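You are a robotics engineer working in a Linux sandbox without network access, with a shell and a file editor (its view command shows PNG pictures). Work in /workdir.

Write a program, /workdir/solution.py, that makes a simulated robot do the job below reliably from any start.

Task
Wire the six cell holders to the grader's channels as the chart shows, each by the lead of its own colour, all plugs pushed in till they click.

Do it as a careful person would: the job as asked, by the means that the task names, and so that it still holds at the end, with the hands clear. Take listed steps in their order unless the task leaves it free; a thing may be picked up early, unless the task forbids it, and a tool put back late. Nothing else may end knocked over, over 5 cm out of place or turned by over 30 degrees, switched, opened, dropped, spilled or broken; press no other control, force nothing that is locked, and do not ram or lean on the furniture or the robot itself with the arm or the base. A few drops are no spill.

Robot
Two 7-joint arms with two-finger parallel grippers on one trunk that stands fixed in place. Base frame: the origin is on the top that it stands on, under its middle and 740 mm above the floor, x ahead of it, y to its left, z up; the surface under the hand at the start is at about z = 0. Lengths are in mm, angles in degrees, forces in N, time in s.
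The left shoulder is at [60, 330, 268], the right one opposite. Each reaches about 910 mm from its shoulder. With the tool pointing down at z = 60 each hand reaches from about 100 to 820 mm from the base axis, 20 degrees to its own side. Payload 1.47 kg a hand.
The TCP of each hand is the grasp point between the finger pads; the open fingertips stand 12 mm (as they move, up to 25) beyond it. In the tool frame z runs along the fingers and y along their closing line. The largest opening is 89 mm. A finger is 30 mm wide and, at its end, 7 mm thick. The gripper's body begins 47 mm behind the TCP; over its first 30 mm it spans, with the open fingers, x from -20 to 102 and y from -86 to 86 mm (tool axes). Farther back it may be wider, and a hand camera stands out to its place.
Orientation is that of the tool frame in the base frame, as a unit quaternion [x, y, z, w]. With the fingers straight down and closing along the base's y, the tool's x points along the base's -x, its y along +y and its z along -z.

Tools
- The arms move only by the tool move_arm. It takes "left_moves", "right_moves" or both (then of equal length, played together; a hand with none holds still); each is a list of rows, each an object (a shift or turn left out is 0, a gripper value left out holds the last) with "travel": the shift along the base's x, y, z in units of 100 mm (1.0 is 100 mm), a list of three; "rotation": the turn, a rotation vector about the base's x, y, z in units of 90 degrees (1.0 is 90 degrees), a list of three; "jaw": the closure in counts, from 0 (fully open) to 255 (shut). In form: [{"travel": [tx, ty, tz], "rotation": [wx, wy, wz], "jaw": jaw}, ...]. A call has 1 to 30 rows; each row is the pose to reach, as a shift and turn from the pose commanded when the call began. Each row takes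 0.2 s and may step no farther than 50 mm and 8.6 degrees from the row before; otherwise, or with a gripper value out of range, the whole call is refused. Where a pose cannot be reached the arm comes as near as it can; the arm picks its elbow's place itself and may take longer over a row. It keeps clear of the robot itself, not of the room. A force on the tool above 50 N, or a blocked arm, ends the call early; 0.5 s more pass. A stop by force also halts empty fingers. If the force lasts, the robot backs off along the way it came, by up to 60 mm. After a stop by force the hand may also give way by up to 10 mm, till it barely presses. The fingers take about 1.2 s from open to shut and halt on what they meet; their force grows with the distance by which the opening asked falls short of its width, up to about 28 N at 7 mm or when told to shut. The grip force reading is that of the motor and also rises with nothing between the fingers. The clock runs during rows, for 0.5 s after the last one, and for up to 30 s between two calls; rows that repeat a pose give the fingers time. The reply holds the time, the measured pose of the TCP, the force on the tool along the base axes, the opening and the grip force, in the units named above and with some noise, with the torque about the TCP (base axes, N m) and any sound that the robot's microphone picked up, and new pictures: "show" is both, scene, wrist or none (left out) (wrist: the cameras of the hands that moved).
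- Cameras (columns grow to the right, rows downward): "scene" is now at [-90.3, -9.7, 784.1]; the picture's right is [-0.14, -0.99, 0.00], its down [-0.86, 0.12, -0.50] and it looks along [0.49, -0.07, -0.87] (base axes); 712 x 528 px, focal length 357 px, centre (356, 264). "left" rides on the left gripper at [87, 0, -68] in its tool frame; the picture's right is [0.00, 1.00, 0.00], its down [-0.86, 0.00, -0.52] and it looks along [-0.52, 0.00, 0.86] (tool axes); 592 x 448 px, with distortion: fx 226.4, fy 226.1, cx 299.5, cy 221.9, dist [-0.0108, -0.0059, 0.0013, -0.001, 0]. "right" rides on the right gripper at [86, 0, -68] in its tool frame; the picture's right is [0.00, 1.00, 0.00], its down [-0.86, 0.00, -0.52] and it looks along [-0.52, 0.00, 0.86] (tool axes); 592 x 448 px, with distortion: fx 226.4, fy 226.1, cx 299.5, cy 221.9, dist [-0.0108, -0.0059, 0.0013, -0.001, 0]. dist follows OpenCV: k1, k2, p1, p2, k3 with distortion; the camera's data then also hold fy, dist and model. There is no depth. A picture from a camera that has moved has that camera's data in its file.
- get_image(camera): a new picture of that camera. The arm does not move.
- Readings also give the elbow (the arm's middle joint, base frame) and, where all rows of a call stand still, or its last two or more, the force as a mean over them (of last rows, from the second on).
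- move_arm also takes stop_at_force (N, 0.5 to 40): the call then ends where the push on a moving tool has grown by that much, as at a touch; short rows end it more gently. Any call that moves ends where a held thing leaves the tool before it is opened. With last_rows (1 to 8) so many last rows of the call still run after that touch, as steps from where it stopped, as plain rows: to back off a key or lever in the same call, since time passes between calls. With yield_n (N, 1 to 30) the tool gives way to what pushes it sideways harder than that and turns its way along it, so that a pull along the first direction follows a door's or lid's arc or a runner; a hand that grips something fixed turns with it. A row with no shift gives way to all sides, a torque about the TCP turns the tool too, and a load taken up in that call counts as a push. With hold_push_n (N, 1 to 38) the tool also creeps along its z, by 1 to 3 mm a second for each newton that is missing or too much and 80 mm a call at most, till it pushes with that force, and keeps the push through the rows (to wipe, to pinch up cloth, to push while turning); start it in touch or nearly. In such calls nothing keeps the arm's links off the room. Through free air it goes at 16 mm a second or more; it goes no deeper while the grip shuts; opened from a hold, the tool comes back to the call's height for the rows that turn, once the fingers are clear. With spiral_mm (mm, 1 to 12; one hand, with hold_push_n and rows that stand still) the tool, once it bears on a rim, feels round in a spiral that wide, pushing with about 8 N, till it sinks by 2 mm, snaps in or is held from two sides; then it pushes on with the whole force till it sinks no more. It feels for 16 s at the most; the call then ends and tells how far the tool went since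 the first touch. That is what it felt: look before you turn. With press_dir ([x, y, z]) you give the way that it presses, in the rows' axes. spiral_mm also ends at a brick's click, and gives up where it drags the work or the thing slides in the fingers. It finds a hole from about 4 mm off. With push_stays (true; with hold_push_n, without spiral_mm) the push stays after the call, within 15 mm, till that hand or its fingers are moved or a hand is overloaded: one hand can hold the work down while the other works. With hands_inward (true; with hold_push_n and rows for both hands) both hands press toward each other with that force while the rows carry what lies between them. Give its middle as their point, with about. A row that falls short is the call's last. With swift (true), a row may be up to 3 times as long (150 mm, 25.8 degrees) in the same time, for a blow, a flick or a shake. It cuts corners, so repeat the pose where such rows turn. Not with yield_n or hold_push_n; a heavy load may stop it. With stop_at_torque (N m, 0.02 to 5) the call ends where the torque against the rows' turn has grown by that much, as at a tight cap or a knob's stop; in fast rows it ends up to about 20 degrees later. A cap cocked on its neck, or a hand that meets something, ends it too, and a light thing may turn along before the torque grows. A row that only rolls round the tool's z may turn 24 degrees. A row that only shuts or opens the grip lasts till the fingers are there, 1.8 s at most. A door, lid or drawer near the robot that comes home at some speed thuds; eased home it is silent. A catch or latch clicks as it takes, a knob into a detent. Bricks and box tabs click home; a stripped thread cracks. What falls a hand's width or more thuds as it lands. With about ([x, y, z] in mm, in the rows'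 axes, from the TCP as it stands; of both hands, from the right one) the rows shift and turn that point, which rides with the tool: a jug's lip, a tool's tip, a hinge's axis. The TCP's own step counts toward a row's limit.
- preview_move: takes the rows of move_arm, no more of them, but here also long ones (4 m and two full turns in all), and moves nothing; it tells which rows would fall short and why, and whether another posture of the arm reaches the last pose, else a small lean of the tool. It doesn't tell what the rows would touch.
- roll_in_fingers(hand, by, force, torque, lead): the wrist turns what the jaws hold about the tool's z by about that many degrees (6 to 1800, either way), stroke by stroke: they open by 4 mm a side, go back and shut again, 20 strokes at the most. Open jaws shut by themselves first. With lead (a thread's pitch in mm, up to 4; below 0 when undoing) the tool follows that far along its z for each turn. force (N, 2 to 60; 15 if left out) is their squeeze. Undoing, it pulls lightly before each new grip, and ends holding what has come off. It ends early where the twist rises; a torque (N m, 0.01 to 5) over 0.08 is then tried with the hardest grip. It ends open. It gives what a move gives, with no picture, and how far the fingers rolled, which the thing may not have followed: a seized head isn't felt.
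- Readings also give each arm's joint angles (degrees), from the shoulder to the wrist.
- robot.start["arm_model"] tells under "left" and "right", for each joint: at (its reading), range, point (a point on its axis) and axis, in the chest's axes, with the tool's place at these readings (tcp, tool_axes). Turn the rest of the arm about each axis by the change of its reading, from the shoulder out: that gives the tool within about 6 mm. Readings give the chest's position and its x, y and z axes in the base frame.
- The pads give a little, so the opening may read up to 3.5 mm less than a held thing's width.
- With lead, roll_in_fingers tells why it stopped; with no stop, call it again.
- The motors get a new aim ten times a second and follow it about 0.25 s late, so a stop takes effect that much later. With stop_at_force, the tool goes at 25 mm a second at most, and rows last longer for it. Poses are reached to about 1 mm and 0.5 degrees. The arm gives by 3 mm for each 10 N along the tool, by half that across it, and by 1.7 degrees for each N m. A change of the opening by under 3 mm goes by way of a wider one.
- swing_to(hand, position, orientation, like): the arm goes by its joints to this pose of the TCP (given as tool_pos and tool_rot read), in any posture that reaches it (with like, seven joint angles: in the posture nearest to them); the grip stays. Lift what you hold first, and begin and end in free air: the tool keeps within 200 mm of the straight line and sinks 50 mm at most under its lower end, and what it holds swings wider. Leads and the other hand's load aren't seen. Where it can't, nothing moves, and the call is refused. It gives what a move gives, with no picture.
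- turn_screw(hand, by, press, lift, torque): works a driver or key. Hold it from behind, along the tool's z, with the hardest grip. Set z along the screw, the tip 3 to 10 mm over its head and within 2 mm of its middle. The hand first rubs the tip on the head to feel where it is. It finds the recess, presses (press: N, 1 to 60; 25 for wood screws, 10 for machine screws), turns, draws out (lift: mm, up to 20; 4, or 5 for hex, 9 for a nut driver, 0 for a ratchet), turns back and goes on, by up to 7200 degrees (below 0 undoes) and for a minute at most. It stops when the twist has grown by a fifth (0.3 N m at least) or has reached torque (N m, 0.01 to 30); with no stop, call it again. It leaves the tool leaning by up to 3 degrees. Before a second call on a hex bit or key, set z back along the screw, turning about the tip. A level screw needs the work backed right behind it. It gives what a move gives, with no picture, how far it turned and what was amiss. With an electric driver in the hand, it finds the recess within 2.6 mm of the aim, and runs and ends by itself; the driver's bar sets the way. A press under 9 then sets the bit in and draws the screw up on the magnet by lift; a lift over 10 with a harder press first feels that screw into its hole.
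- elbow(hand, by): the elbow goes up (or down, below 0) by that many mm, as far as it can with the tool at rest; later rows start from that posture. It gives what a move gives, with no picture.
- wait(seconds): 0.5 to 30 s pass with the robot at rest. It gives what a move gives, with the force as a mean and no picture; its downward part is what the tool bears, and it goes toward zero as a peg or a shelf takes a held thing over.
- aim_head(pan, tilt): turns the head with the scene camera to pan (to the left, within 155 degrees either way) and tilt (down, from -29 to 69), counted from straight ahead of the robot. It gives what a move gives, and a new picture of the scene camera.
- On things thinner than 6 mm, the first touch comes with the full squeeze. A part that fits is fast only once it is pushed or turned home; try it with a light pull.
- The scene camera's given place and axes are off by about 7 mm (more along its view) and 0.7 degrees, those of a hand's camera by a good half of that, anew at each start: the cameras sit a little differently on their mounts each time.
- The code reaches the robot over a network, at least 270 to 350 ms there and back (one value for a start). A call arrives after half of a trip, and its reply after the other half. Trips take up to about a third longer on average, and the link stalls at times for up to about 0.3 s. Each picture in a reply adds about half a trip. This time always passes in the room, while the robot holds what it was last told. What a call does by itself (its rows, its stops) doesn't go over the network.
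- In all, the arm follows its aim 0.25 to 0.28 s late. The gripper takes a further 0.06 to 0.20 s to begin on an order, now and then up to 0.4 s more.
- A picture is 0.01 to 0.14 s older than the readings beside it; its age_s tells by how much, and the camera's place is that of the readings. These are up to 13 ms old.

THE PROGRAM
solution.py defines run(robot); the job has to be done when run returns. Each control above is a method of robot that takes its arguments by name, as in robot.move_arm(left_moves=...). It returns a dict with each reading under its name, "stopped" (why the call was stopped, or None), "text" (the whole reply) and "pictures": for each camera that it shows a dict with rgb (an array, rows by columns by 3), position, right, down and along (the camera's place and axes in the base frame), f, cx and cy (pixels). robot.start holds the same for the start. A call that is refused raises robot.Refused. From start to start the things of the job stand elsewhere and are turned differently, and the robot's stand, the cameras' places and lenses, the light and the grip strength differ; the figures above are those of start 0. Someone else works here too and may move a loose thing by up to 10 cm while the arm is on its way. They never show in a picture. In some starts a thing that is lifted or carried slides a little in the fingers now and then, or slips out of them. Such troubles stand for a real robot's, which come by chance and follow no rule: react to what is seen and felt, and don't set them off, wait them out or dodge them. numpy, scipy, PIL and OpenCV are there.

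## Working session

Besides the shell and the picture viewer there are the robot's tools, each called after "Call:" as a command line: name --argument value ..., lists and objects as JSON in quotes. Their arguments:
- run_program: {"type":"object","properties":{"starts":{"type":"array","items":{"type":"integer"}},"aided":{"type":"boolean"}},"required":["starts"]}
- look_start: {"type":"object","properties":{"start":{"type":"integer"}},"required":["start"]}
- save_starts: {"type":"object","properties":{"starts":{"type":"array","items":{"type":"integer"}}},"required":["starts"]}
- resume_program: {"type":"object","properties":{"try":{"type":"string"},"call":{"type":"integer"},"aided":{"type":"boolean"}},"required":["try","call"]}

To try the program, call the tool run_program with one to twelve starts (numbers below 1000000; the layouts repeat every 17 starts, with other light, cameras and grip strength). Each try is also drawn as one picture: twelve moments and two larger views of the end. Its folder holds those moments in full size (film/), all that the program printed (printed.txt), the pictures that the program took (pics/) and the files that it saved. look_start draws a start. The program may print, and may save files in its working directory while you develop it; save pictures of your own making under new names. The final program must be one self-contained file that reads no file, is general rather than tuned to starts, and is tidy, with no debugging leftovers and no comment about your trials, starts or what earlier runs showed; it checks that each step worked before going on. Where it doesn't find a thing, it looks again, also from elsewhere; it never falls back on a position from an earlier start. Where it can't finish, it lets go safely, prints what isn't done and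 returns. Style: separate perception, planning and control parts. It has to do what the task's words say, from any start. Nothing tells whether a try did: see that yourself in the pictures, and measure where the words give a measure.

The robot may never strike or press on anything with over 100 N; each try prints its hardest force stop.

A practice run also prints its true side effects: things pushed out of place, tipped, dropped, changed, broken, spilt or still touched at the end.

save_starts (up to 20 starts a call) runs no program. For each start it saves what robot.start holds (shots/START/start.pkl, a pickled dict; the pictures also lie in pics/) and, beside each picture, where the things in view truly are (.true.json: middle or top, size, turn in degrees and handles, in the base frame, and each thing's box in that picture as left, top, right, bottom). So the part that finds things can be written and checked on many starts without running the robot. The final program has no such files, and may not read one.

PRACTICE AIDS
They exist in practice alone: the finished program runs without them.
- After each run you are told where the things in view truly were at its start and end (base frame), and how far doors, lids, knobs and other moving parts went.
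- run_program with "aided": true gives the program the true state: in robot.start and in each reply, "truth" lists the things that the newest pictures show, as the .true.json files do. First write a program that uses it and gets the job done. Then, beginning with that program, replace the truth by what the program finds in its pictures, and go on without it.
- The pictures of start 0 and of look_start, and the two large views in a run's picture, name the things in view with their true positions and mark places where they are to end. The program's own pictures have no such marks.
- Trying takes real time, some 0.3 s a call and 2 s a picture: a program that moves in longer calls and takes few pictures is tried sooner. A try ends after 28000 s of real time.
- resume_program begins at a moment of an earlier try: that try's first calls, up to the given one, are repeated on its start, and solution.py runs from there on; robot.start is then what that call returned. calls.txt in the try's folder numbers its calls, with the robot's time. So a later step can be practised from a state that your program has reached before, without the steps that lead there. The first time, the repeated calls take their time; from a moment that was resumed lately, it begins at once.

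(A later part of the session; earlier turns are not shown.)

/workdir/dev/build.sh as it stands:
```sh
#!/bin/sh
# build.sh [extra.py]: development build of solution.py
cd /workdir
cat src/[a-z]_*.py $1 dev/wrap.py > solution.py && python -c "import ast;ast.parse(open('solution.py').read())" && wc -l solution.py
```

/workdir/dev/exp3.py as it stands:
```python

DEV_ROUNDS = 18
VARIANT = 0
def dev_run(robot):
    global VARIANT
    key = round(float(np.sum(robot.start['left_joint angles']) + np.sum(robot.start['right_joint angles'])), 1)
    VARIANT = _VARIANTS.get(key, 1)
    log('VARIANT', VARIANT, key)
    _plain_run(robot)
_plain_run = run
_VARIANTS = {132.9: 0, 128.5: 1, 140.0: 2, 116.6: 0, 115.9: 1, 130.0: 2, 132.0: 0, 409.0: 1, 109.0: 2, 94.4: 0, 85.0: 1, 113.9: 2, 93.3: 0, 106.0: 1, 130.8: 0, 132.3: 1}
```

```bash
cd /workdir && cat src/f_job.py
```

```text
# ======================================================================================
# The job
# ======================================================================================

PLUG_WIDTHS = (11.0, 15.8)
CABLE_WIDTHS = (1.0, 6.0)
PUSH_FORCE = 20.0
WIDEST_GAP = 1.5
HEAD_AIMS = ((-5, 55), (-18, 48), (8, 48), (-5, 66))
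MOST_ROUNDS = 60


class Job:
    def __init__(self, robot):
        self.rig = Rig(robot)
        self.hands = {side: Hand(self.rig, side) for side in SIDES}
        self.hand = None
        self.rail = self.planner = self.overview = None
        self.wanted = {}  # the lead's colour for each socket
        self.seated = set()
        self.doubted = set()  # seated, but perhaps pulled off their catch since
        self.plugs = []
        self.failed = []  # plugs and pieces of cable that could not be taken
        self.vain_searches = 0
        self.draws = dict.fromkeys(COLOURS, 0)  # since a plug of that lead last went in
        self.hold = None  # the frame of the held plug in the tool frame

    # ---- getting to know the bench ----

    def survey(self):
        for hand in self.hands.values():
            hand.travel(parking_pose(hand.side), opening=FULL_OPENING)
            hand.straighten()
        rail, chart = self.read_bench()
        self.wanted = {**rail.holder_colours, **dict(zip(CHANNELS, chart))}
        self.rail = self.locate_sockets(rail)
        self.planner = Planner(self.rail, [hand.arm for hand in self.hands.values()])

    def read_bench(self):
        for pan, tilt in HEAD_AIMS:
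            view = View(self.rig.call("aim_head", pan=pan, tilt=tilt)["pictures"]["scene"])
            rail = find_rail(view)
            chart = rail and read_chart(view, rail)
            log("scene", rail and (rail.frame.origin, rail.frame.heading, list(rail.holder_colours.values())), chart)
            if chart:
                return rail, chart
        raise GiveUp("the holders or the chart could not be made out")

    def locate_sockets(self, rail):
        shots = []
        for side in SIDES:
            hand = self.use(side)
            for number in range(len(calibration_poses(rail, side))):
                picture = hand.picture_from(calibration_poses(rail, side)[number], height=0)
                shots.append((side, picture, hand.solids()))
                if len(shots) == 1:
                    rail = snap_rail(View(picture), rail) or rail
        rail, mounts, agreeing = calibrate(shots, rail)
        log("calibrated", rail.frame.origin, rail.frame.heading, mounts, agreeing, np.abs(rail.offsets).max())
        if min(agreeing.values()) < 10:
            raise GiveUp("the sockets could not be made out")
        for side, mount in mounts.items():
            self.hands[side].mount = mount
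        return rail

    def use(self, side):
        """The hand of this side, once the other one is out of its way."""
        if self.hand and self.hand.side != side:
            self.hand.travel(parking_pose(self.hand.side), height=160)
            self.hand.straighten()
        self.hand = self.hands[side]
        return self.hand

    def bench_view(self, picture):
        """A view with the robot, the rail and the seated plugs masked."""
        solids = self.hand.solids() + self.rail.solids()
        solids += [arm.shoulder.to_base(corners(*ARM_FOOT)) for arm in self.planner.arms]
        solids += [self.rail.seated_plug(index).to_base(PLUG_ROOM) for index in self.seated]
        return View(picture, self.hand.mount, solids)

    def sockets(self, colour):
        own = {index for index, wanted in self.wanted.items() if wanted == colour}
        return Sockets(open=sorted(own - self.seated), filled=sorted(own & self.seated))

    def obstacles(self, but=None):
        return Obstacles([self.rail.seated_plug(index) for index in self.seated],
                         [plug.frame for plug in self.plugs if plug is not but])

    # ---- choosing what to do next ----

    def wire(self):
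        for _ in range(MOST_ROUNDS):
            task = None
            try:
                if self.rig.heard("pop"):
                    self.doubted |= self.seated
                    self.inspect()
                if self.seated == set(self.wanted) and self.all_fast():
                    return
                task = self.next_task()
                log("task", type(task).__name__, task.target.colour, task.target.frame.origin, task.target.frame.heading, task.grasp.arm.side, task.grasp.arm.angles(task.grasp.pose), getattr(task, "socket", None) if isinstance(task, Pick) else task.target.along, getattr(task, "direct", None), "cost", task.cost)
                self.use(task.grasp.arm.side)
                if isinstance(task, Pick):
                    self.plug_in(task)
                else:
                    self.draw_out(task)
            except Setback as reason:
                log("SETBACK", reason)
                self.failed += [task.target] if task else []
                self.let_go()
        raise GiveUp("too many attempts were needed")

    def next_task(self):
        middle = np.mean([plug.frame.origin[1] for plug in self.plugs] or [self.rail.frame.origin[1]])
        for side, y in ((self.hand.side, middle), ("left", 240), ("right", -240), ("right", 50)):
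            picture = self.use(side).picture_from(overview_pose(self.rail, side, y), opening=FULL_OPENING)
            self.overview = self.bench_view(picture)
            self.hand.straighten()
            self.plugs = find_plugs(self.overview, self.rail)
            log("plugs", [(p.colour, *p.frame.origin[:2].round().tolist(), round(p.frame.heading)) for p in self.plugs])
            tasks = [task for colour in COLOURS for task in self.tasks_for(colour)]
            if tasks:
                return min(tasks, key=lambda task: task.cost)
        self.vain_searches += 1
        if self.vain_searches > 3:
            raise GiveUp("no lead that can be taken is to be seen")
        self.inspect()
        raise Setback("a plug is missing")

    def tasks_for(self, colour):
        """What can be done for a lead. One that has been begun comes first, then those near
        the rail, since the slack of the finished leads will lie there."""
        view, bench_z = self.overview, self.rail.bench_z
        sockets = self.sockets(colour)
        if not sockets.open:
            return
        plugs = [plug for plug in self.plugs if plug.colour == colour]
        traces = [trace_cable(view, colour, plug.frame, bench_z, 260) for plug in plugs]
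        rank = min((self.planner.distance(plug.frame.origin) for plug in plugs), default=0)
        rank = 2 * rank - 900 * bool(sockets.filled) - 200 * bool(self.draws[colour])
        for plug, trace in zip(plugs, traces):
            penalty = 250 * cable_on_top(view, plug, trace) + 300 * self.failures(plug)
            for pick in self.planner.picks(plug, sockets.open, self.obstacles(but=plug),
                                           cable_beside(view, plug)):
                yield replace(pick, cost=rank + pick.cost + penalty)
        if sockets.filled and not plugs:
            whole = trace_cable(view, colour, self.rail.seated_plug(sockets.filled[0]), bench_z, CABLE_LENGTH)
            traces.append(whole[:30:-1])
        for trace in traces:
            spots = [replace(spot, clutter=spot.clutter + 0.5 * self.failures(spot))
                     for spot in cable_spots(view, colour, trace)]
            draw = self.planner.draw(spots, 90 + 35 * (self.draws[colour] % 4), self.obstacles())
            if draw:
                yield replace(draw, cost=rank + 200 + 0.6 * draw.cost + 80 * self.draws[colour])

    def failures(self, target):
        """How often taking this plug or piece of cable at this place has failed."""
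        return sum(type(other) is type(target) and other.colour == target.colour
                   and np.linalg.norm(other.frame.origin - target.frame.origin) < 25
                   for other in self.failed)

    # ---- plugging in ----

    def plug_in(self, task):
        planned = task.target
        task = self.aim(task)
        self.grip_plug(task.grasp)
        start = self.hand.pose
        try:
            if task.direct:
                self.bring(task)
            for spiral in (4, 7) if task.direct else ():
                if self.insert(task.socket, spiral):
                    self.seated.add(task.socket)
                    self.draws[planned.colour] = 0
                    return
        except Snag:
            self.lay_down(start)
            raise
        except Setback:
            if self.hold is None:
                raise
        self.lay_aside(planned)

    def aim(self, task):
        """Take a last look at the plug; returns the task as that look has it."""
        hand, planned = self.hand, task.target
        for _ in range(3):
            hover = moved(task.grasp.pose, HOVER * UP)
            view = self.bench_view(hand.picture_from(hover, opening=task.grasp.opening))
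            plug = find_plug_again(view, task.target)
            if plug is None:
                raise Setback("the plug is no longer there")
            trace = trace_cable(view, plug.colour, plug.frame, self.rail.bench_z, 60)
            covered, beside = cable_on_top(view, plug, trace), cable_beside(view, plug)
            log("close look", plug.frame.origin, plug.frame.heading, plug.body, plug.boot, "beside", beside, "covered", covered)
            if (covered or plug.body < 0.7) and not self.failures(planned) and self.draws[plug.colour] < 2:
                raise Setback("a cable lies on the plug")
            picks = self.planner.picks(plug, [task.socket], self.obstacles(but=planned), beside, [hand.arm])
            task = min(picks, default=None, key=lambda pick: pick.cost + hand.miss(pick.grasp.pose) / 9)
            if task is None:
                raise Setback("the plug has no room")
            if hand.miss(moved(task.grasp.pose, HOVER * UP)) < 60:
                return task
        raise Setback("the plug looks different from each side")

    def come_down(self, grasp):
        """Lower the open fingers to a grasp; returns by how much they stay above it."""
        hand, above = self.hand, moved(grasp.pose, 16 * UP)
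        hand.move(moved(grasp.pose, HOVER * UP), above, opening=grasp.opening, stride=20)
        if not hand.settle(above, 1.0):
            raise Setback("the grasp is out of reach")
        hand.move(grasp.pose, stride=5, stop_at_force=5)
        return hand.pose.origin[2] - grasp.pose.origin[2]

    def grip_plug(self, grasp):
        hand = self.hand
        if self.come_down(grasp) > 3:
            raise Setback("something is under the fingers")
        hold = hand.pose.holding(grasp.pose.carrying(grasp.hold))
        hand.set_fingers(0)
        log("gripped", hand.opening, hand.pose.origin - grasp.pose.origin, hold.origin)
        if not PLUG_WIDTHS[0] < hand.opening < PLUG_WIDTHS[1]:
            raise Setback("the fingers did not close on the plug alone")
        self.hold = Frame(hold.origin * [1, 0, 1], grasp.hold.axes)

    def carry(self, *poses):
        for pose in poses:
            arrived = self.hand.carry(pose)
            if self.hand.opening < PLUG_WIDTHS[0]:
                self.hold = None
                raise Setback("the plug slipped out")
            if not arrived:
                raise Snag("the lead is caught")

    def carry_over(self, pose):
        self.carry(*self.hand.way_to(pose, CARRY_HEIGHT))

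    def bring(self, task):
        """Carry the plug before its socket."""
        hand, sockets = self.hand, self.sockets(task.target.colour)
        self.carry(at_height(hand.pose, CARRY_HEIGHT))
        if sockets.filled:
            self.carry(*self.planner.folding_way(hand.arm, self.hold, hand.pose, sockets.filled[0], task.socket))
        else:
            self.lay_out(task, next(index for index in sockets.open if index != task.socket))

    def lay_out(self, task, last_socket):
        """Lift the whole lead out from among the others, and lay it down on top of them."""
        hand = self.hand
        top = self.planner.hanging_pose(hand.arm, hand.pose)
        if top is None:
            return
        self.carry(top)
        view = self.bench_view(hand.picture())
        log("aloft", hand.pose.origin, hand.arm.angles(hand.pose), np.array(hand.reading("joint angles")))
        self.rig.call("get_image", camera="scene")
        way = self.planner.laying_way(
            hand.arm, self.hold, task.socket, last_socket, Obstacles(self.obstacles().seated, []),
            lambda frames: crowding(view, frames, 60, but=task.target.colour))
        if way:
            hand.move(*way, stride=14)
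            log("laid", hand.miss(way[-1]))

    def check_hold(self, socket):
        """See how the plug sits in the fingers before its socket."""
        hand, level = self.hand, squared(self.hold)
        self.carry_over(self.planner.staging_pose(socket, level))
        seen = find_held_plug(View(hand.picture(), hand.mount), hand.pose.carrying(level))
        log("held", hand.opening, seen, level.origin)
        if seen is None:
            raise Setback("the plug cannot be made out between the fingers")
        rise, tip = seen
        self.hold = level.carrying(Frame(rise * UP, turn("y", tip)))

    def insert(self, socket, spiral):
        """Push the plug home and let go of it; tells whether it clicked."""
        hand, inward = self.hand, self.rail.frame.axes[:, 0]
        self.check_hold(socket)
        home = self.planner.insertion_pose(socket, self.hold, self.obstacles())
        if home is None:
            log("sits badly")
            raise Setback("the plug sits badly in the fingers")
        before = moved(home, -15 * inward)
        self.carry_over(before)
        hand.settle(before, 0.7)
        self.rig.heard("snap")
        hand.push(inward, PUSH_FORCE, spiral)
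        log("pushed", hand.pose.origin - home.origin, self.rig.sounds, hand.opening)
        if self.rig.heard("snap") and (home.origin - hand.pose.origin) @ inward < 8:
            hand.set_fingers(WIDE_OPENING)
            self.hold = None
            return True
        hand.move(moved(hand.pose, -20 * inward), stride=5)
        return False

    # ---- laying things down ----

    def resting_pose(self, colour, hold, near, obstacles, tail):
        return self.planner.resting_pose(self.hand.arm, hold, near, self.sockets(colour), obstacles,
                                         lambda frames: crowding(self.overview, frames, tail, but=colour))

    def lay_aside(self, plug):
        """Lay the held plug in the open, so that it can be gripped anew."""
        pose = self.resting_pose(plug.colour, squared(self.hold), self.hand.pose,
                                 self.obstacles(but=plug), 60)
        if pose is None:
            raise Setback("there is no place for the plug")
        log("lay aside", pose.origin)
        self.carry_over(moved(pose, 14 * UP))
        self.let_go()

    def lay_down(self, pose):
        """Take what is held back to where it was gripped."""
        above = moved(pose, 14 * UP)
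        height = min(self.hand.pose.origin[2], CARRY_HEIGHT)
        self.hand.move(*self.hand.way_to(above, height), stride=25, stop_at_force=2 * SAFE_PULL)
        self.let_go()

    def let_go(self):
        """Lower what the fingers hold to the bench, and open them."""
        hand = self.hand
        if self.hold is not None:
            depth = max(self.hold.origin[2] + BODY_HALF[2] - 1, fingertip_depth(14))
            hand.move(at_height(hand.pose, self.rail.bench_z + depth), stride=8, stop_at_force=4)
            self.hold = None
        if hand.opening < NARROW_OPENING - 2:
            hand.set_fingers(NARROW_OPENING + 3)

    def draw_out(self, task):
        hand, spot, grasp = self.hand, task.target, task.grasp
        self.draws[spot.colour] += 1
        yaw = hand.arm.angles(grasp.pose)[0]
        picture = hand.picture_from(viewpoint(spot.frame.origin + 165 * UP, yaw), opening=grasp.opening)
        spot = find_cable_again(self.bench_view(picture), spot)
        if spot is None or spot.clutter > 0.3:
            raise Setback("the cable does not lie free there")
        grasp = self.planner.cable_grasp(hand.arm, spot.frame, spot.along, grasp.hold.axes[0, 0] > 0)
        others = Obstacles(self.obstacles().seated,
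                           [plug.frame for plug in self.plugs if plug.colour != spot.colour])
        goal = self.resting_pose(spot.colour, grasp.hold, grasp.pose, others, spot.along + 20)
        if goal is None or not self.planner.has_room(grasp, self.obstacles()):
            raise Setback("there is no room to draw the lead out")
        if self.come_down(replace(grasp, pose=moved(grasp.pose, -0.5 * UP))) > 4:
            raise Setback("something is under the fingers")
        hand.set_fingers(0)
        log("cable gripped", hand.opening, hand.pose.origin - grasp.pose.origin, hand.reading("force"), "goal", goal.origin, goal.to_base(grasp.hold.origin))
        if not CABLE_WIDTHS[0] < hand.opening < CABLE_WIDTHS[1]:
            raise Setback("the fingers did not close on the cable alone")
        self.hold = grasp.hold
        height = min(spot.along + 75, 240)
        ahead = goal.to_base(grasp.hold.origin) - goal.origin
        for corner in (at_height(hand.pose, height), at_height(moved(goal, ahead), height), moved(goal, 14 * UP)):
            if not hand.carry(corner):
                raise Setback("the lead is caught")
        self.let_go()

    # ---- checking ----

    def inspect(self):
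        """Look at all sockets from above, and press each plug that does not look home."""
        unsure = {}
        for side, group in zip(("left", "left", "right"), np.reshape(range(len(SOCKET_Y)), (3, -1))):
            hand = self.use(side)
            picture = hand.picture_from(inspection_pose(self.rail, group), opening=FULL_OPENING)
            for index in map(int, group):
                gap = socket_gap(View(picture, hand.mount), self.rail, index, self.wanted[index])
                if (gap is None or gap > WIDEST_GAP) if index in self.seated else gap is not None:
                    unsure[index] = gap or 0.0
        for index, gap in unsure.items():
            self.press(index, gap)

    def press(self, socket, gap=0.0):
        """Feel whether a socket has its plug, and push that home."""
        inward = self.rail.frame.axes[:, 0]
        grasp = self.planner.pressing_grasp(socket)
        hand, pose = self.use(grasp.arm.side), moved(grasp.pose, -gap * inward)
        hand.travel(moved(pose, HOVER * UP), opening=grasp.opening)
        self.come_down(replace(grasp, pose=pose))
        hand.set_fingers(0)
        gripped = hand.opening > PLUG_WIDTHS[0]
        if gripped:
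            hand.push(inward, PUSH_FORCE, 1)
        log("pressed", socket, gap, hand.opening, hand.pose.origin - grasp.pose.origin, self.rig.sounds)
        hand.set_fingers(WIDE_OPENING)
        self.doubted.discard(socket)
        (self.seated.add if gripped else self.seated.discard)(socket)

    def all_fast(self):
        for socket in sorted(self.doubted & self.seated):
            self.press(socket)
        self.inspect()
        return self.seated == set(self.wanted) and "pop" not in "".join(self.rig.sounds)

    def finish(self):
        if self.hand:
            self.let_go()
            self.hand.travel(parking_pose(self.hand.side), height=160)

    def left_to_do(self):
        names = [f"the {colour} plug of "
                 + (f"channel {CHANNELS.index(index) + 1}" if index in CHANNELS else "its holder")
                 for index, colour in sorted(self.wanted.items())
                 if index not in self.seated - self.doubted]
        return ", ".join(names) or ("the last check" if self.wanted else "all of the wiring")


def run(robot):
    job = Job(robot)
    try:
        job.survey()
        job.wire()
        print("All six leads are plugged in as the chart shows.")
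    except (GiveUp, Setback, robot.Refused) as reason:
        print(f"Not done: {job.left_to_do()} ({reason}).")
    try:
        job.finish()
    except (Setback, robot.Refused) as reason:
        print(f"The arm is not parked ({reason}).")
    log("END", sorted(job.seated), "failed", len(job.failed))
```

```bash
cd /workdir && cat src/b_perception.py
```

```text
# ======================================================================================
# Perception
# ======================================================================================


def ramp(values, low, high):
    return np.clip((values - low) / (high - low), 0.0, 1.0)


def plane_grid(origin, across, down, size, step):
    """Rows by columns of points on a plane."""
    columns, rows = np.meshgrid(np.arange(0, size[0] + step / 2, step),
                                np.arange(0, size[1] + step / 2, step))
    return origin + columns[..., None] * np.asarray(across) + rows[..., None] * np.asarray(down)


class View:
    """A picture with its camera, and what each pixel's colour tells."""

    def __init__(self, picture, mount=None, solids=()):
        """mount corrects the camera's place (mm) and turn (degrees); solids hide the bench."""
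        self.picture = picture
        self.rgb = picture["rgb"]
        self.solids = solids
        given = np.array([picture["right"], picture["down"], picture["along"]], float).T
        self.frame = Frame(np.array(picture["position"], float),
                           Rotation.from_matrix(given).as_matrix())
        if mount is not None:
            twist = Rotation.from_rotvec(mount[3:], degrees=True).as_matrix()
            self.frame = self.frame.carrying(Frame(mount[:3], twist))
        self.focal = np.array([picture["f"], picture.get("fy", picture["f"])])
        self.centre = np.array([picture["cx"], picture["cy"]])
        self.distortion = np.array(picture.get("dist", np.zeros(5)), float)

    def project(self, points):
        """Pixels of points; those far outside the field of view land well off the picture."""
        local = self.frame.to_local(points)
        flat = local[..., :2] / np.maximum(local[..., 2:], 1.0)
        x, y = flat[..., 0], flat[..., 1]
        squared = np.minimum(x * x + y * y, 3.0)
        k1, k2, p1, p2, k3 = self.distortion
        gain = 1 + squared * (k1 + squared * (k2 + squared * k3))
        xc, yc = np.clip(x, -2, 2), np.clip(y, -2, 2)
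        bent = np.stack([x * gain + 2 * p1 * xc * yc + p2 * (squared + 2 * xc * xc),
                         y * gain + p1 * (squared + 2 * yc * yc) + 2 * p2 * xc * yc], -1)
        return bent * self.focal + self.centre

    def pixels_per_mm(self, point):
        return self.focal[0] / max(self.frame.to_local(point)[2], 1.0)

    def sample(self, image, points):
        """The image's values at the points, 0 off the picture."""
        points = np.asarray(points, float)
        pixels = np.clip(self.project(points).reshape(-1, 2), -9, 9999).astype(np.float32)
        count, width = len(pixels), 1024
        pixels = np.pad(pixels, ((0, -count % width), (0, 0))).reshape(-1, width, 2)
        values = cv2.remap(image, pixels, None, cv2.INTER_LINEAR)
        return values.reshape((-1,) + image.shape[2:])[:count].reshape(
            points.shape[:-1] + image.shape[2:])

    @cached_property
    def open(self):
        """1 where no known solid stands in the way."""
        mask = np.ones(self.rgb.shape[:2], np.uint8)
        for solid in self.solids:
            points = edge_points(solid)
            points = points[self.frame.to_local(points)[:, 2] > 5]
            if len(points) > 2:
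                pixels = np.clip(self.project(points), -5000, 5000).round().astype(np.int32)
                cv2.fillConvexPoly(mask, cv2.convexHull(pixels), 0)
        return cv2.erode(mask, np.ones((3, 3))).astype(np.float32)

    @cached_property
    def brightness(self):
        return self.rgb.max(2).astype(np.float32)

    @cached_property
    def relative(self):
        """The picture as a multiple of the bench top's colour."""
        bench = plane_grid([440, 380, 0], [0, -1, 0], [-1, 0, 0], (800, 320), 5)
        rgb = self.rgb.astype(np.float32)
        seen = self.sample(rgb, bench)[self.sample(self.open, bench) > 0.99]
        if len(seen) < 100:
            seen = rgb[self.open > 0]
        return rgb / np.maximum(np.median(seen, 0), 1).astype(np.float32)

    @cached_property
    def colours(self):
        """For each lead colour, how much of each pixel it fills (0 to 1)."""
        relative = self.relative
        level = relative.mean(2)
        tints = np.array([TINTS[name] for name in COLOURS[:-1]], np.float32)
        hues = tints - tints.mean(1, keepdims=True)
        lengths = np.linalg.norm(hues, axis=1)
        along = (relative - level[..., None]) @ (hues / lengths[:, None]).T
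        nearest = along.argmax(2)
        maps = {}
        for i, name in enumerate(COLOURS[:-1]):
            amount = along[..., i] / lengths[i]
            purity = amount * (tints[i].mean() + 0.1) / (level + 0.1)
            maps[name] = np.minimum(ramp(purity, 0.32, 0.72), ramp(amount, 0.12, 0.40)) * (nearest == i)
        maps["white"] = ramp((relative / np.float32(TINTS["white"])).min(2), 0.55, 0.80)
        return {name: image.astype(np.float32) for name, image in maps.items()}

    @cached_property
    def any_colour(self):
        return np.max(list(self.colours.values()), 0)

    @cached_property
    def dark(self):
        """How much of each pixel is black plastic."""
        return (ramp(self.relative.max(2), 0.85, 0.50) * (1 - self.any_colour)).astype(np.float32)


def edge_points(solid, steps=5):
    """Points on the lines between all corners of a convex solid."""
    first, second = np.triu_indices(len(solid), 1)
    shares = np.linspace(0, 1, steps)[:, None, None]
    return (solid[first] * (1 - shares) + solid[second] * shares).reshape(-1, 3)


# ---- the rail and the chart ----------------------------------------------------------


def find_rail(view):
    """The rail by the coloured patches that its holders' lids and fronts make, or None."""
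    step, patch, patch_middle = 4.0, (15, 35), 33.0
    shifts = np.round(-SOCKET_Y[list(HOLDERS)] / step).astype(int)
    best = (0.0,)
    for heading in np.arange(-40, 41, 2.0):
        around = level_frame([500, 0, SOCKET_HEIGHT + 21], heading)
        grid = around.to_base(plane_grid([300, 700, 0], [0, -1, 0], [-1, 0, 0], (1400, 600), step))
        lids = np.array([cv2.blur(view.sample(view.colours[name], grid), patch)
                         for name in COLOURS])
        slots = np.array([np.roll(lids, -shift, 2) for shift in shifts])
        score = (slots.max(0) + 0.05).prod(0) * (slots.max(1) + 0.05).prod(0)
        row, column = np.unravel_index(score.argmax(), score.shape)
        if score[row, column] > best[0]:
            best = (score[row, column], heading, grid[row, column], slots[:, :, row, column])
    if len(best) == 1:
        return None
    _, heading, middle, fills = best
    slots, names = linear_sum_assignment(-fills)
    if np.sort(fills[slots, names])[0] < 0.3:
        return None
    origin = np.r_[(middle - patch_middle * direction(heading))[:2], SOCKET_HEIGHT]
    return Rail(level_frame(origin, heading),
                {HOLDERS[slot]: COLOURS[name] for slot, name in zip(slots, names)})


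def read_chart(view, rail):
    """The colours of the chart's rows from the top down, or None."""
    step, swatch = 2.0, (21, 9)
    down = -turn("y", CHART_LEAN) @ UP
    top = CHART_FOOT - 300 * down + [0, 200, 0]
    grid = rail.frame.to_base(plane_grid(top, [0, -1, 0], down, (400, 330), step))
    places = {}
    for name in COLOURS[:-1]:
        fill = cv2.blur(view.sample(view.colours[name], grid), swatch)
        fill = cv2.GaussianBlur(fill, (0, 0), 2)
        if fill.max() < 0.6:
            return None
        places[name] = np.array(np.unravel_index(fill.argmax(), fill.shape), float)
    order = sorted(places, key=lambda name: places[name][0])
    spots = np.array([places[name] for name in order])
    gaps = np.diff(spots[:, 0])
    rows = np.r_[0, np.cumsum(np.round(gaps / np.median(gaps)))].astype(int)
    slope, start = np.polyfit(rows, spots, 1)
    if len(set(rows)) < 5 or rows[-1] > 5 or np.abs(spots - start - np.outer(rows, slope)).max() > 4:
        return None
    if rows[-1] == 5:
        white_row = min(set(range(6)) - set(rows))
    else:
        grey = view.sample(view.brightness, grid)
        white_row = max((-1, 5), key=lambda row: empty_box_match(grey, start + row * slope))
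    return [name for _, name in sorted(zip(np.r_[rows, white_row], order + ["white"]))]


def empty_box_match(grey, middle):
    """How well an outlined, blank swatch shows near a place of the flattened chart."""
    box = np.ones((19, 35), np.float32)
    cv2.rectangle(box, (3, 2), (31, 16), 0, 1)
    patch = cv2.getRectSubPix(grey, (43, 25), (float(middle[1]), float(middle[0])))
    return cv2.matchTemplate(patch, cv2.GaussianBlur(box, (0, 0), 1), cv2.TM_CCOEFF_NORMED).max()


# ---- sockets, and the hand cameras' true places ---------------------------------------


def snap_rail(view, rail):
    """Shift and turn a roughly known rail onto the dark discs of the grader's sockets."""
    discs = np.c_[np.zeros(6), SOCKET_Y[list(CHANNELS)], np.zeros(6)][:, None]
    inside, outside = discs + ring(0, 7.0, 8), discs + ring(0, 13.0, 8)
    shifts = np.array(list(product(np.arange(-30, 31, 2.0), np.arange(-26, 27, 2.0), [0.0])))
    best = (0.0, None)
    for twist in np.arange(-4, 4.1, 1.0):
        frame = level_frame(rail.frame.origin, rail.frame.heading + twist)
        dark, light = (view.sample(view.brightness, frame.to_base(part + shifts[:, None, None]))
                       for part in (inside, outside))
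        score = (light.min(2) / (dark.max(2) + light.min(2) + 1) - 0.5).clip(0).mean(1)
        if score.max() > best[0]:
            best = (score.max(), Frame(frame.to_base(shifts[score.argmax()]), frame.axes))
    return Rail(best[1], rail.holder_colours) if best[0] > 0.08 else None


def sight_socket(view, rail, index, reach):
    """The pixel of a socket's middle, looked for within reach of where it should be, or None."""
    step = 0.25
    radius = 10.0 if index in CHANNELS else 3.3
    half = round((radius + 3) / step)
    span = half + round(reach / step)
    socket = rail.socket(index)
    grid = socket.to_base(plane_grid([0, span * step, span * step], [0, -1, 0], [0, 0, -1],
                                     (2 * span * step,) * 2, step))
    rim = socket.to_base(ring(0, radius + 4))
    if view.sample(view.open, rim).min() < 0.99 or view.pixels_per_mm(socket.origin) * radius < 2.2:
        return None
    axis = np.arange(-half, half + 1) * step
    disc = ramp(np.hypot(*np.meshgrid(axis, axis)), radius - step, radius + step)
    disc = cv2.GaussianBlur(disc.astype(np.float32), (0, 0), 0.5 / step)
    score = cv2.matchTemplate(view.sample(view.brightness, grid), disc, cv2.TM_CCOEFF_NORMED)
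    row, column = np.unravel_index(score.argmax(), score.shape)
    if score.max() < 0.85 or min(row, column) == 0 or max(row, column) == len(score) - 1:
        return None
    offset = (fine_peak(score, (row, column)) + half - span) * step
    return view.project(socket.to_base([0, -offset[0], -offset[1]]))


def calibrate(shots, rail):
    """Fit the rail and the hand cameras' mounts to the sockets that the shots show.

    shots holds (side, picture, solids). Returns the rail, the mounts by side and the number of
    sightings by side that agree with the fit.
    """
    sides = sorted({side for side, _, _ in shots})
    count = len(SOCKET_Y)
    rough = rail.frame

    def unpack(values):
        frame = level_frame(rough.origin + values[:3], rough.heading + values[3])
        offsets = values[4:4 + 3 * count].reshape(count, 3)
        return (Rail(frame, rail.holder_colours, offsets),
                dict(zip(sides, values[4 + 3 * count:].reshape(-1, 6))))

    spread = np.r_[50, 50, 20, 10, np.full(3 * count, 0.5), [6, 6, 6, 1, 1, 1] * len(sides)]
    values = np.zeros(len(spread))
    for reach in (11.0, 5.0, 2.5):
        fitted, mounts = unpack(values)
        sightings = []
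        for side, picture, solids in shots:
            view = View(picture, mounts[side], solids)
            seen = {i: sight_socket(view, fitted, i, reach)
                    for i in (CHANNELS if reach > 5 else range(count))}
            seen = {i: pixel for i, pixel in seen.items() if pixel is not None}
            if seen:
                sightings.append((side, picture, list(seen), np.array(list(seen.values()))))
        if not sightings:
            return rail, mounts, dict.fromkeys(sides, 0)

        def misses(trial):
            fitted, mounts = unpack(trial)
            places = np.array([fitted.socket(i).origin for i in range(count)])
            return [View(picture, mounts[side]).project(places[seen]) - pixels
                    for side, picture, seen, pixels in sightings]

        values = least_squares(
            lambda trial: np.r_[np.concatenate(misses(trial)).ravel() / 0.25, trial / spread],
            values, loss="soft_l1", x_scale=spread, max_nfev=40).x
    agreeing = dict.fromkeys(sides, 0)
    for (side, *_), miss in zip(sightings, misses(values)):
        agreeing[side] += int((np.linalg.norm(miss, axis=1) < 0.8).sum())
    return *unpack(values), agreeing
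```

```bash
cd /workdir && cat src/c_plugs.py; cat tmp/brief.sh tmp/show.py tmp/calls.py tmp/lib.py
```

```text
# ---- plugs ---------------------------------------------------------------------------

# Edges that cross a held plug's picture: a point of each in the plug's frame, and the way along
# the plug in which the picture gets brighter there.
HELD_EDGES_FROM_BEHIND = ((14.7, 4.2, 6.0, 1), (14.7, 0.7, 6.0, 1), (-12.8, 1.0, 4.4, 1),
                          (-22.5, 0.7, 1.9, -1), (-11.7, 4.8, -6.0, -1))
HELD_EDGES_FROM_AHEAD = ((-13.0, 4.8, 6.0, -1), (-12.8, 0.7, 6.0, 1), (-23.0, 0.7, 2.9, -1),
                         (13.3, 4.5, -6.0, 1))


@dataclass
class Plug:
    """A plug as one view shows it; body and boot tell how clearly those parts show (-1 to 1)."""

    colour: str
    frame: Frame
    body: float
    boot: float
    score: float

    @property
    def clear(self):
        return self.body > 0.35 and self.boot > -0.1 and self.body + self.boot > 0.75


class PlugMatcher:
    """Compares a piece of a picture with how a plug of one colour would look there."""

    def __init__(self, view, colour, middle, reach):
        self.view, self.colour = view, colour
        around = view.project(middle + corners((-36, -36, -8), (36, 36, 8)))
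        scale = view.pixels_per_mm(middle)
        centre = view.project(middle)
        half = np.minimum(np.abs(around - centre).max(0), 45 * scale)
        self.corner = np.floor(centre - half).astype(int)
        self.size = np.ceil(2 * half).astype(int) + 2
        self.margin = int(np.ceil(reach * scale)) + 1
        own, unhidden = self._cut(view.colours[colour]), self._cut(view.open)
        other, dark = self._cut(view.any_colour) - own, self._cut(view.dark)
        self.gains = {"top": (2 * own + other - 1) * unhidden, "sides": own * unhidden,
                      "boot": (2 * dark + other - 1) * unhidden, "tail": own * unhidden}

    def _cut(self, image):
        shift = np.float32(np.c_[np.eye(2), self.margin - self.corner])
        return cv2.warpAffine(image, shift, tuple(map(int, self.size + 2 * self.margin)))

    def _silhouette(self, points):
        pixels = (self.view.project(points) - self.corner + 0.5) * 4 - 0.5
        mask = np.zeros(self.size[::-1] * 4, np.uint8)
        cv2.fillConvexPoly(mask, cv2.convexHull((pixels * 16).round().astype(np.int32)), 255,
                           shift=4)
        return cv2.resize(mask, tuple(map(int, self.size)),
                          interpolation=cv2.INTER_AREA).astype(np.float32) / 255

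    def parts(self, frame):
        """The pixels that each part of a plug at this frame would fill."""
        top, body, boot, tail = (self._silhouette(frame.to_base(part))
                                 for part in (PLUG_TOP, PLUG_BODY, PLUG_BOOT, PLUG_TAIL))
        if frame.to_local(self.view.frame.origin)[0] > -BODY_HALF[0]:
            boot = boot * (1 - body)
        else:
            top, body = top * (1 - boot), body * (1 - boot)
        return {"top": top, "sides": np.maximum(body - top, 0), "boot": boot,
                "tail": tail * (1 - np.maximum(body, boot))}

    def responses(self, frame):
        """For each part, its pixels' summed gain at every shift in the picture, and its area."""
        return {name: (cv2.matchTemplate(self.gains[name], mask, cv2.TM_CCORR), mask.sum() + 0.01)
                for name, mask in self.parts(frame).items()}

    def best_shift(self, frame):
        """The plug at its best shift in the picture, and that shift in pixels."""
        responses = self.responses(frame)
        weights = {"top": 1.0, "sides": 1.0, "boot": 2.0, "tail": 1.0}
        total = sum(weights[name] * gain for name, (gain, _) in responses.items())
        peak = np.unravel_index(total.argmax(), total.shape)
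        body, boot = (responses[name][0][peak] / responses[name][1] for name in ("top", "boot"))
        plug = Plug(self.colour, frame, float(body), float(boot), float(total[peak]))
        return plug, fine_peak(total, peak) - self.margin


def fine_peak(score, peak):
    """A peak's column and row to a fraction of a step."""
    padded = np.pad(score, 1, mode="reflect")
    row, column = peak[0] + 1, peak[1] + 1
    return np.array(peak[::-1]) + [
        (a - c) / min(2 * (a - 2 * b + c), -1e-9)
        for a, b, c in (padded[row, column - 1:column + 2], padded[row - 1:row + 2, column])]


def shifted(view, frame, pixels, ways):
    """The frame moved along the given ways so that its picture moves by so many pixels."""
    slopes = view.project(frame.origin + ways) - view.project(frame.origin)
    return Frame(frame.origin + np.linalg.lstsq(slopes.T, pixels, rcond=None)[0] @ ways, frame.axes)


def fit_plug(view, colour, middle, headings, reach):
    """The plug that best explains the picture, lying level within reach of middle."""
    for _ in range(2):
        matcher = PlugMatcher(view, colour, middle, reach)
        plug, pixels = max((matcher.best_shift(level_frame(middle, heading))
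                            for heading in headings), key=lambda fit: fit[0].score)
        plug.frame = shifted(view, plug.frame, pixels, np.eye(3)[:2])
        middle, headings, reach = plug.frame.origin, plug.frame.heading + np.arange(-12, 13, 3), 3
    return plug


def find_plugs(view, rail):
    """The loose plugs that show clearly in front of the rail."""
    step, far = 1.5, rail.frame.origin[0] + 5
    grid = plane_grid([far, 600, rail.bench_z + 10], [0, -1, 0], [-1, 0, 0], (1250, far - 60), step)
    unhidden = view.sample(view.open, grid) > 0.99
    plugs = []
    for colour in COLOURS:
        filled = ((view.sample(view.colours[colour], grid) > 0.5) & unhidden).astype(np.uint8)
        thickness = cv2.distanceTransform(filled, cv2.DIST_L2, 5) * step
        for _ in range(8):
            cell = np.unravel_index(thickness.argmax(), thickness.shape)
            if thickness[cell] < 4.0:
                break
            if thickness[cell] > 20:
                _, blobs = cv2.connectedComponents(filled)
                thickness[blobs == blobs[cell]] = 0
                continue
            middle = np.r_[grid[cell][:2], rail.bench_z + BODY_HALF[2]]
            plug = fit_plug(view, colour, middle, np.arange(0, 360, 15), 11)
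            thickness[np.linalg.norm(grid - grid[cell], axis=2) < 9] = 0
            if plug.clear:
                local = np.abs(plug.frame.to_local(grid))
                thickness[(local[..., 0] < 22) & (local[..., 1] < 11)] = 0
                plugs.append(plug)
    return best_pairs(plugs)


def best_pairs(plugs):
    """At most the two clearest plugs of each colour, none of them twice."""
    kept = []
    for plug in sorted(plugs, key=lambda plug: -plug.body - plug.boot):
        mates = [other for other in kept if other.colour == plug.colour]
        if len(mates) < 2 and not any(
                np.all(np.abs(mate.frame.to_local(plug.frame.origin)[:2]) < (24, 9))
                for mate in mates):
            kept.append(plug)
    return kept


def find_plug_again(view, plug):
    """The same plug in a nearer view, or None if it is no longer there."""
    seen = fit_plug(view, plug.colour, plug.frame.origin, np.arange(0, 360, 15), 10)
    return seen if seen.clear else None


def find_held_plug(view, expected):
    """By how much the plug between the fingers has risen and tipped nose down there, or None.

    The fingers shade the plug, so it is found by its edges and not by its colour.
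    """
    from_behind = expected.to_local(view.frame.origin)[0] < 0
    edges = np.array(HELD_EDGES_FROM_BEHIND if from_behind else HELD_EDGES_FROM_AHEAD)
    probes = np.array([[[[x + step * bright, y * flank, z] for step in (0.9, -0.9)]
                        for flank in (1, -1)] for x, y, z, bright in edges])
    rises, tips = np.arange(-10, 8.1, 0.25), np.arange(-45, 45.1, 1.0)
    tipped = np.array([probes @ turn("y", tip).T for tip in tips])
    points = expected.to_base(tipped[:, None] + np.outer(rises, UP)[:, None, None, None])
    shades = view.sample(view.rgb.astype(np.float32), points)
    contrast = (shades[..., 0, :] - shades[..., 1, :]).mean(-2).max(-1).clip(0)
    score = np.sqrt(contrast + 6).sum(-1) - 0.2 * np.abs(rises) - 0.06 * np.abs(tips)[:, None]
    tip, rise = np.unravel_index(score.argmax(), score.shape)
    log("edges", contrast[tip, rise].round())
    if np.sort(contrast[tip, rise])[-3] < 15:
        return None
    return rises[rise], tips[tip]


def socket_gap(view, rail, index, colour):
    """How far the plug in a socket stands out from its home, or None if none shows there.

    It is told by the two ends of the black boot, seen from straight above.
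    """
    home = rail.seated_plug(index)
    gaps, sways = np.arange(-3, 10.1, 0.25), np.arange(-4, 4.1, 0.5)
    shifts = np.array([[[-gap, sway, 0] for sway in sways] for gap in gaps])[:, :, None]

    def shade(image, x, z):
        points = np.array([[x, y, z] for y in (-0.8, 0, 0.8)])
        return view.sample(image, home.to_base(shifts + points)).mean(2)

    score = sum(np.sqrt((shade(view.brightness, x + way, z) - shade(view.brightness, x - way, z)).clip(0))
                for x, z, way in ((-BODY_HALF[0], 5.0, 1.3), (BOOT_END, 2.0, -1.3)))
    best = np.unravel_index(score.argmax(), score.shape)
    body = np.mean([shade(view.colours[colour], x, 6.5)[best] for x in range(-10, 11, 2)])
    boot = np.mean([shade(view.dark, x, 4.0)[best] for x in (-21, -19, -17)])
    log("gap", int(index), gaps[best[0]], sways[best[1]], body, boot, score.max())
    return gaps[best[0]] if min(body, boot) > 0.5 else None


# ---- cables --------------------------------------------------------------------------

TRACE_STEP = 4.0


@dataclass
class Spot:
    """A piece of cable; its x points along the cable to the plug, which is so far away."""

    colour: str
    frame: Frame
    along: float
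    clutter: float


def seen_at(view, points, height):
    """Where points appear to be if they are taken to lie at this height."""
    rays = points - view.frame.origin
    return view.frame.origin + rays * (height - view.frame.origin[2]) / rays[..., 2:]


def trace_cable(view, colour, plug_frame, bench_z, length):
    """Points along a plug's cable from its boot on, a step apart, taken to lie on the bench."""
    own = view.colours[colour] * view.open
    gain = own + 0.3 * np.maximum(view.any_colour - own, 1 - view.open) - 0.35
    boot, start = seen_at(view, plug_frame.to_base([[BOOT_END + 4, 0, 0], [BOOT_END, 0, 0]]),
                          bench_z + CABLE_RADIUS)
    paths, headings = start[None, None], np.arctan2(*(start - boot)[1::-1])[None]
    scores = peaks = np.zeros(1)
    bends = np.radians([0, 5, -5, 12, -12, 24, -24])
    best = (0.0, paths[0])
    for _ in range(int(length / TRACE_STEP)):
        parents = np.repeat(np.arange(len(paths)), len(bends))
        headings = np.add.outer(headings, bends).ravel()
        steps = TRACE_STEP * np.c_[np.cos(headings), np.sin(headings), 0 * headings]
        ends = paths[parents, -1] + steps
        scores = (np.add.outer(scores, -1.2 * bends ** 2).ravel()
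                  + view.sample(gain, [ends, ends - steps / 2]).mean(0))
        peaks = np.maximum(peaks[parents], scores)
        order = np.argsort(-scores)
        order = order[scores[order] > peaks[order] - 2.0]
        if not len(order):
            break
        cells = np.c_[ends[:, :2] / 1.5, headings / 0.15].round()[order]
        kept = order[np.sort(np.unique(cells, axis=0, return_index=True)[1])[:250]]
        paths = np.concatenate([paths[parents[kept]], ends[kept, None]], 1)
        headings, scores, peaks = headings[kept], scores[kept], peaks[kept]
        if scores[0] > best[0]:
            best = (scores[0], paths[0])
    return best[1]


def other_colours(view, *colours):
    return np.max([view.colours[name] for name in COLOURS if name not in colours], 0) * view.open


def share_filled(view, image, frame, along, sideways, height=0.0):
    """For each distance along a frame, the share of the points across it that the image fills."""
    points = np.array([[[x, y, height] for y in sideways] for x in along])
    return (view.sample(image, frame.to_base(points)) > 0.5).mean(1)


def clutter_at(view, colour, frame):
    """How much else lies where fingers would come down astride a cable; a crossing is about 1."""
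    astride, beside = range(-19, 20), np.r_[-19:-6, 7:20]
    own = view.colours[colour]
    return sum(share_filled(view, image, frame, range(-20, 21), sideways).sum() / 3.5
               for image, sideways in ((view.any_colour - own, astride), (own, beside),
                                       (1 - view.open, astride)))


def cable_spots(view, colour, trace):
    """The pieces of a traced cable that show plainly."""
    for i in range(9, len(trace) - 3, 2):
        frame = level_frame(trace[i], heading_of(trace[i - 3] - trace[i + 3]))
        if share_filled(view, view.colours[colour], frame, range(-8, 9), [0]).mean() > 0.5:
            yield Spot(colour, frame, i * TRACE_STEP - BOOT_END, clutter_at(view, colour, frame))


def find_cable_again(view, spot):
    """The clearest piece of the same cable near a spot in a view from above, or None."""
    piece = np.array(list(product(range(-12, 13, 2), (-1.0, 0, 1.0), [0])))
    own = view.colours[spot.colour] * view.open
    found = []
    for shift in range(-20, 21, 10):
        ways = np.array(list(product(np.arange(-24, 24.1, 0.75), range(-42, 43, 6))))
        frames = [spot.frame.carrying(level_frame([shift, offset, 0], twist)) for offset, twist in ways]
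        fills = view.sample(own, [frame.to_base(piece) for frame in frames]).mean(1)
        best = (fills - 0.008 * np.abs(ways[:, 0])).argmax()
        if fills[best] > 0.7:
            found.append(Spot(spot.colour, frames[best], spot.along - shift,
                              clutter_at(view, spot.colour, frames[best])))
    log("cable again", [(round(other.clutter, 2), spot.frame.to_local(other.frame.origin)[:2]) for other in found])
    return min(found, default=None,
               key=lambda other: other.clutter + 0.004 * abs(other.along - spot.along))


def cable_beside(view, plug):
    """Whether a cable lies where the fingers come down beside a plug."""
    own = np.zeros(view.rgb.shape[:2], np.uint8)
    for part in (PLUG_ROOM, corners((-45, -5, -5), (26, 5, 4))):
        pixels = view.project(plug.frame.to_base(part)).round().astype(np.int32)
        cv2.fillConvexPoly(own, cv2.convexHull(pixels), 1)
    image = view.any_colour * view.open * (1 - own)
    return any(share_filled(view, image, plug.frame, range(-25, 12), np.arange(9, 23) * sign, -4.5)
               .sum() > 0.6 for sign in (1, -1))


def cable_on_top(view, plug, trace):
    """Whether another lead lies over the plug or its tail, so that it would be lifted along.

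    The pin looks white, so beside it a white cable has to show on both sides.
    """
    foreign = other_colours(view, plug.colour)
    coloured = other_colours(view, plug.colour, "white")
    nose = range(14, 35)
    lengths = [share_filled(view, coloured, plug.frame, range(-24, 14), (-2, 0, 2), 5.5).sum(),
               share_filled(view, foreign, plug.frame, range(-24, 6), (-2, 0, 2), 5.5).sum(),
               share_filled(view, coloured, plug.frame, nose, (-1, 0, 1), 2.0).sum(),
               min(share_filled(view, foreign, plug.frame, nose, [y], 2.0).sum() for y in (-6, 6))]
    tail = np.concatenate([np.linspace(*ends, 4, endpoint=False)
                           for ends in zip(trace[:5], np.r_[trace[1:6], trace[-1:]])])
    lengths.append((view.sample(foreign, tail) > 0.5).sum())
    log("on top", plug.colour, np.array(lengths))
    return max(lengths) > 1.5


def crowding(view, frames, tail, but=None):
    """For plugs at these frames, the share of the room that they, their tails and the fingers
    need which is taken up. What is out of sight counts a little."""
    zone = plane_grid([45, 33, -4], [0, -1, 0], [-1, 0, 0], (66, 45 + tail), 3.0).reshape(-1, 3)
    taken = cv2.blur(other_colours(view, but) - 0.06 * view.open, (3, 3))
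    return 0.06 + view.sample(taken, [frame.to_base(zone) for frame in frames]).mean(1)
#!/bin/sh
grep -v -e '\] on top' -e '\] edges' -e '\] plugs' -e '\] drawing' $1/printed.txt | sed -e 's/stopped in row \([0-9]*\) ([a-z]* hand): the force on the tool changed.*/force r\1/' -e 's/np.float64//g' -e 's/  */ /g' -e 's/; the commanded pose.*//' | cut -c1-${W:-150}
# show.py RUN out cols scale call...   (call numbers, or a log pattern with :from:to)
exec(open('/workdir/tmp/lib.py').read())
L=RunLog(sys.argv[1]); out,cols,sc=sys.argv[2],int(sys.argv[3]),float(sys.argv[4]); ns=[]
crop=os.environ.get('CROP')
for a in sys.argv[5:]:
    if a.isdigit(): ns.append(int(a))
    else:
        p,i,j=(a.split(':')+['0','999'])[:3]; ns+=[n for n,_ in L.lines(p)][int(i):int(j)]
ims=[]
for n in ns:
    side,p=L.pic(n); im=p['rgb'] if side=='scene' else p['rgb'][::-1,::-1]
    im=cv2.resize(im,(592,448))
    if crop: x0,y0,x1,y1=map(int,crop.split(',')); im=im[y0:y1,x0:x1]
    im=cv2.resize(im,None,fx=sc,fy=sc,interpolation=cv2.INTER_CUBIC if sc>1 else cv2.INTER_AREA)
    cv2.putText(im,'%d %s'%(n,side),(4,16),0,0.55,(0,255,255),2); ims.append(im)
tile(ims,cols,out)
# calls.py RUN from to
exec(open('/workdir/tmp/lib.py').read())
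L=RunLog(sys.argv[1]); a,b=int(sys.argv[2]),int(sys.argv[3])
for n in range(a,min(b,len(L.calls))+1):
    name,kw,r=L.calls[n-1]
    side='left' if 'left_moves' in kw else 'right' if 'right_moves' in kw else None
    if side is None: print(n,name,kw); continue
    rows=kw[side+'_moves']; p=L.pose(n,side)
    print(n,side[0],'t%.0f'%r['clock'],len(rows),'rows last',np.array(rows[-1].get('travel',[0,0,0]))*100,np.array(rows[-1].get('rotation',[0,0,0]))*90,rows[-1].get('jaw'),{k:v for k,v in kw.items() if 'moves' not in k and k not in('press_dir',) and v!='none'},'->',p.origin,Arm(side,level_frame([60,330*SIDES[side],268],0)).angles(p),'w',r[side+'_width'],'F',r[side+'_force'],r.get('heard') or '',(r['stopped'] or '')[:int(os.environ.get('W',60))], np.array(r[side+'_joint angles']).round().astype(int) if os.environ.get('J') else '')
    if os.environ.get('T'): print('    ',r['text'][:int(os.environ['T'])])
import json,glob,pickle,time,sys,os
exec(''.join(open(f).read() for f in sorted(glob.glob('/workdir/src/[a-z]_*.py'))))
np.set_printoptions(precision=1,suppress=True,linewidth=200)
def loadpic(f):
    d=json.load(open(f+'.json')); d['rgb']=cv2.imread(f+'.png')[...,::-1].copy(); return d
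def draw(view,plugs,scale=2,flip=True):
    im=cv2.resize(view.rgb,None,fx=scale,fy=scale,interpolation=cv2.INTER_CUBIC)
    op=cv2.resize(view.open,None,fx=scale,fy=scale,interpolation=cv2.INTER_NEAREST)
    im=(im*(0.6+0.4*op[...,None])).astype(np.uint8)
    for p in plugs:
        for part in (PLUG_BODY,PLUG_BOOT):
            px=(view.project(p.frame.to_base(part))+.5)*scale-.5
            cv2.polylines(im,[cv2.convexHull((px*16).astype(np.int32))],True,(0,255,255),1,cv2.LINE_AA,4)
    if flip: im=im[::-1,::-1].copy()
    for p in plugs:
        px=(view.project(p.frame.origin)+.5)*scale
        if flip: px=np.array(im.shape[1::-1])-px
        cv2.putText(im,'%.2f %.2f'%(p.body,p.boot),(int(px[0])+15,int(px[1])-12),0,0.45,(0,0,0),1,cv2.LINE_AA)
    return im
def tile(ims,cols,f):
    ims=list(ims)
    while len(ims)%cols: ims.append(np.zeros_like(ims[0]))
    cv2.imwrite(f,np.vstack([np.hstack(ims[i:i+cols]) for i in range(0,len(ims),cols)])[...,::-1])
class RunLog:
    def __init__(s,d):
        s.d=d if d.startswith('runs') else glob.glob('/workdir/runs/%s*'%d)[0]
        s.start,s.calls=pickle.load(open(s.d+'/log.pkl','rb'))
        s.text=open(s.d+'/printed.txt').read()
        s.files=sorted(glob.glob(s.d+'/pics/*.png'))
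        s.pics={}
        for f in s.files:
            j=json.load(open(f[:-4]+'.json'))
            s.pics[(os.path.basename(f)[:-4].split('_')[1],tuple(np.round(j['position'],1)),round(j.get('age_s',0),3))]=f[:-4]
    def reply(s,n): return s.calls[n-1][2]
    def pic(s,n):
        r=s.reply(n); side,p=next(iter(r['pictures'].items()))
        return side,loadpic(s.pics[(side,tuple(np.round(np.array(p['position']).tolist(),1)),round(p.get('age_s',0),3))])
    def pose(s,n,side):
        r=s.reply(n); return Frame(np.array(r[side+'_tool_pos'],float),Rotation.from_quat(r[side+'_tool_rot']).as_matrix())
    def lines(s,pat):
        import re
        return [(int(m.group(1)),m.group(2)) for m in re.finditer(r'^\[(\d+)\] (.*)$',s.text,re.M) if re.match(pat,m.group(2))]
    def calib(s):
        f=s.d+'/calib.pkl'
        if not os.path.exists(f):
            n=s.lines('calibrated')[0][0]; shots=[]
            for i in range(1,n+1):
                if s.reply(i)['pictures']:
                    side,p=s.pic(i)
                    if side=='scene': rail=find_rail(View(p)); continue
                    shots.append((side,p,[s.pose(i,side).to_base(q) for q in hand_parts(s.reply(i)[side+'_width'])]))
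            rail=snap_rail(View(shots[0][1]),rail); rail,m,a=calibrate(shots,rail)
            pickle.dump((rail.frame.origin,rail.frame.heading,rail.holder_colours,rail.offsets,m),open(f,'wb'))
        o,h,c,off,s.mounts=pickle.load(open(f,'rb')); s.rail=Rail(level_frame(o,h),c,off)
    def view(s,n,solids=True):
        side,p=s.pic(n); pose=s.pose(n,side)
        return side,View(p,s.mounts[side],(s.rail.solids()+[pose.to_base(q) for q in hand_parts(s.reply(n)[side+'_width'])]) if solids else ())
def log(*a):
    if os.environ.get('V'): print(*a)
```

View /workdir/start0/pics/000_scene.png

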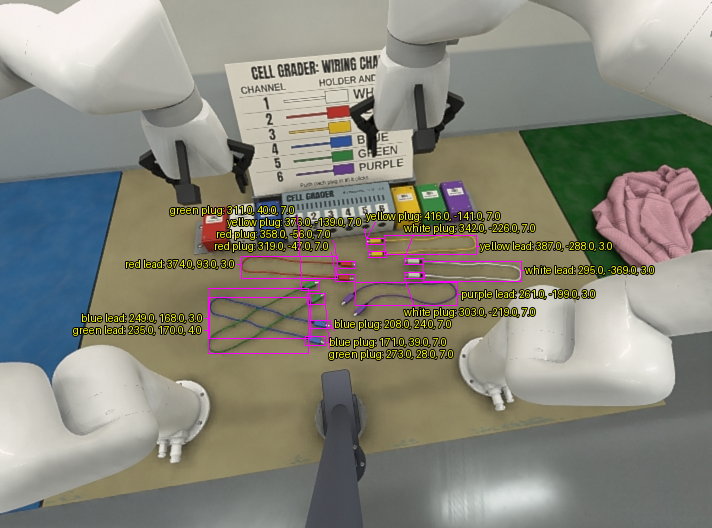

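```bash
cd /workdir && dev/build.sh dev/exp3.py
```

```text
1795 solution.py
```

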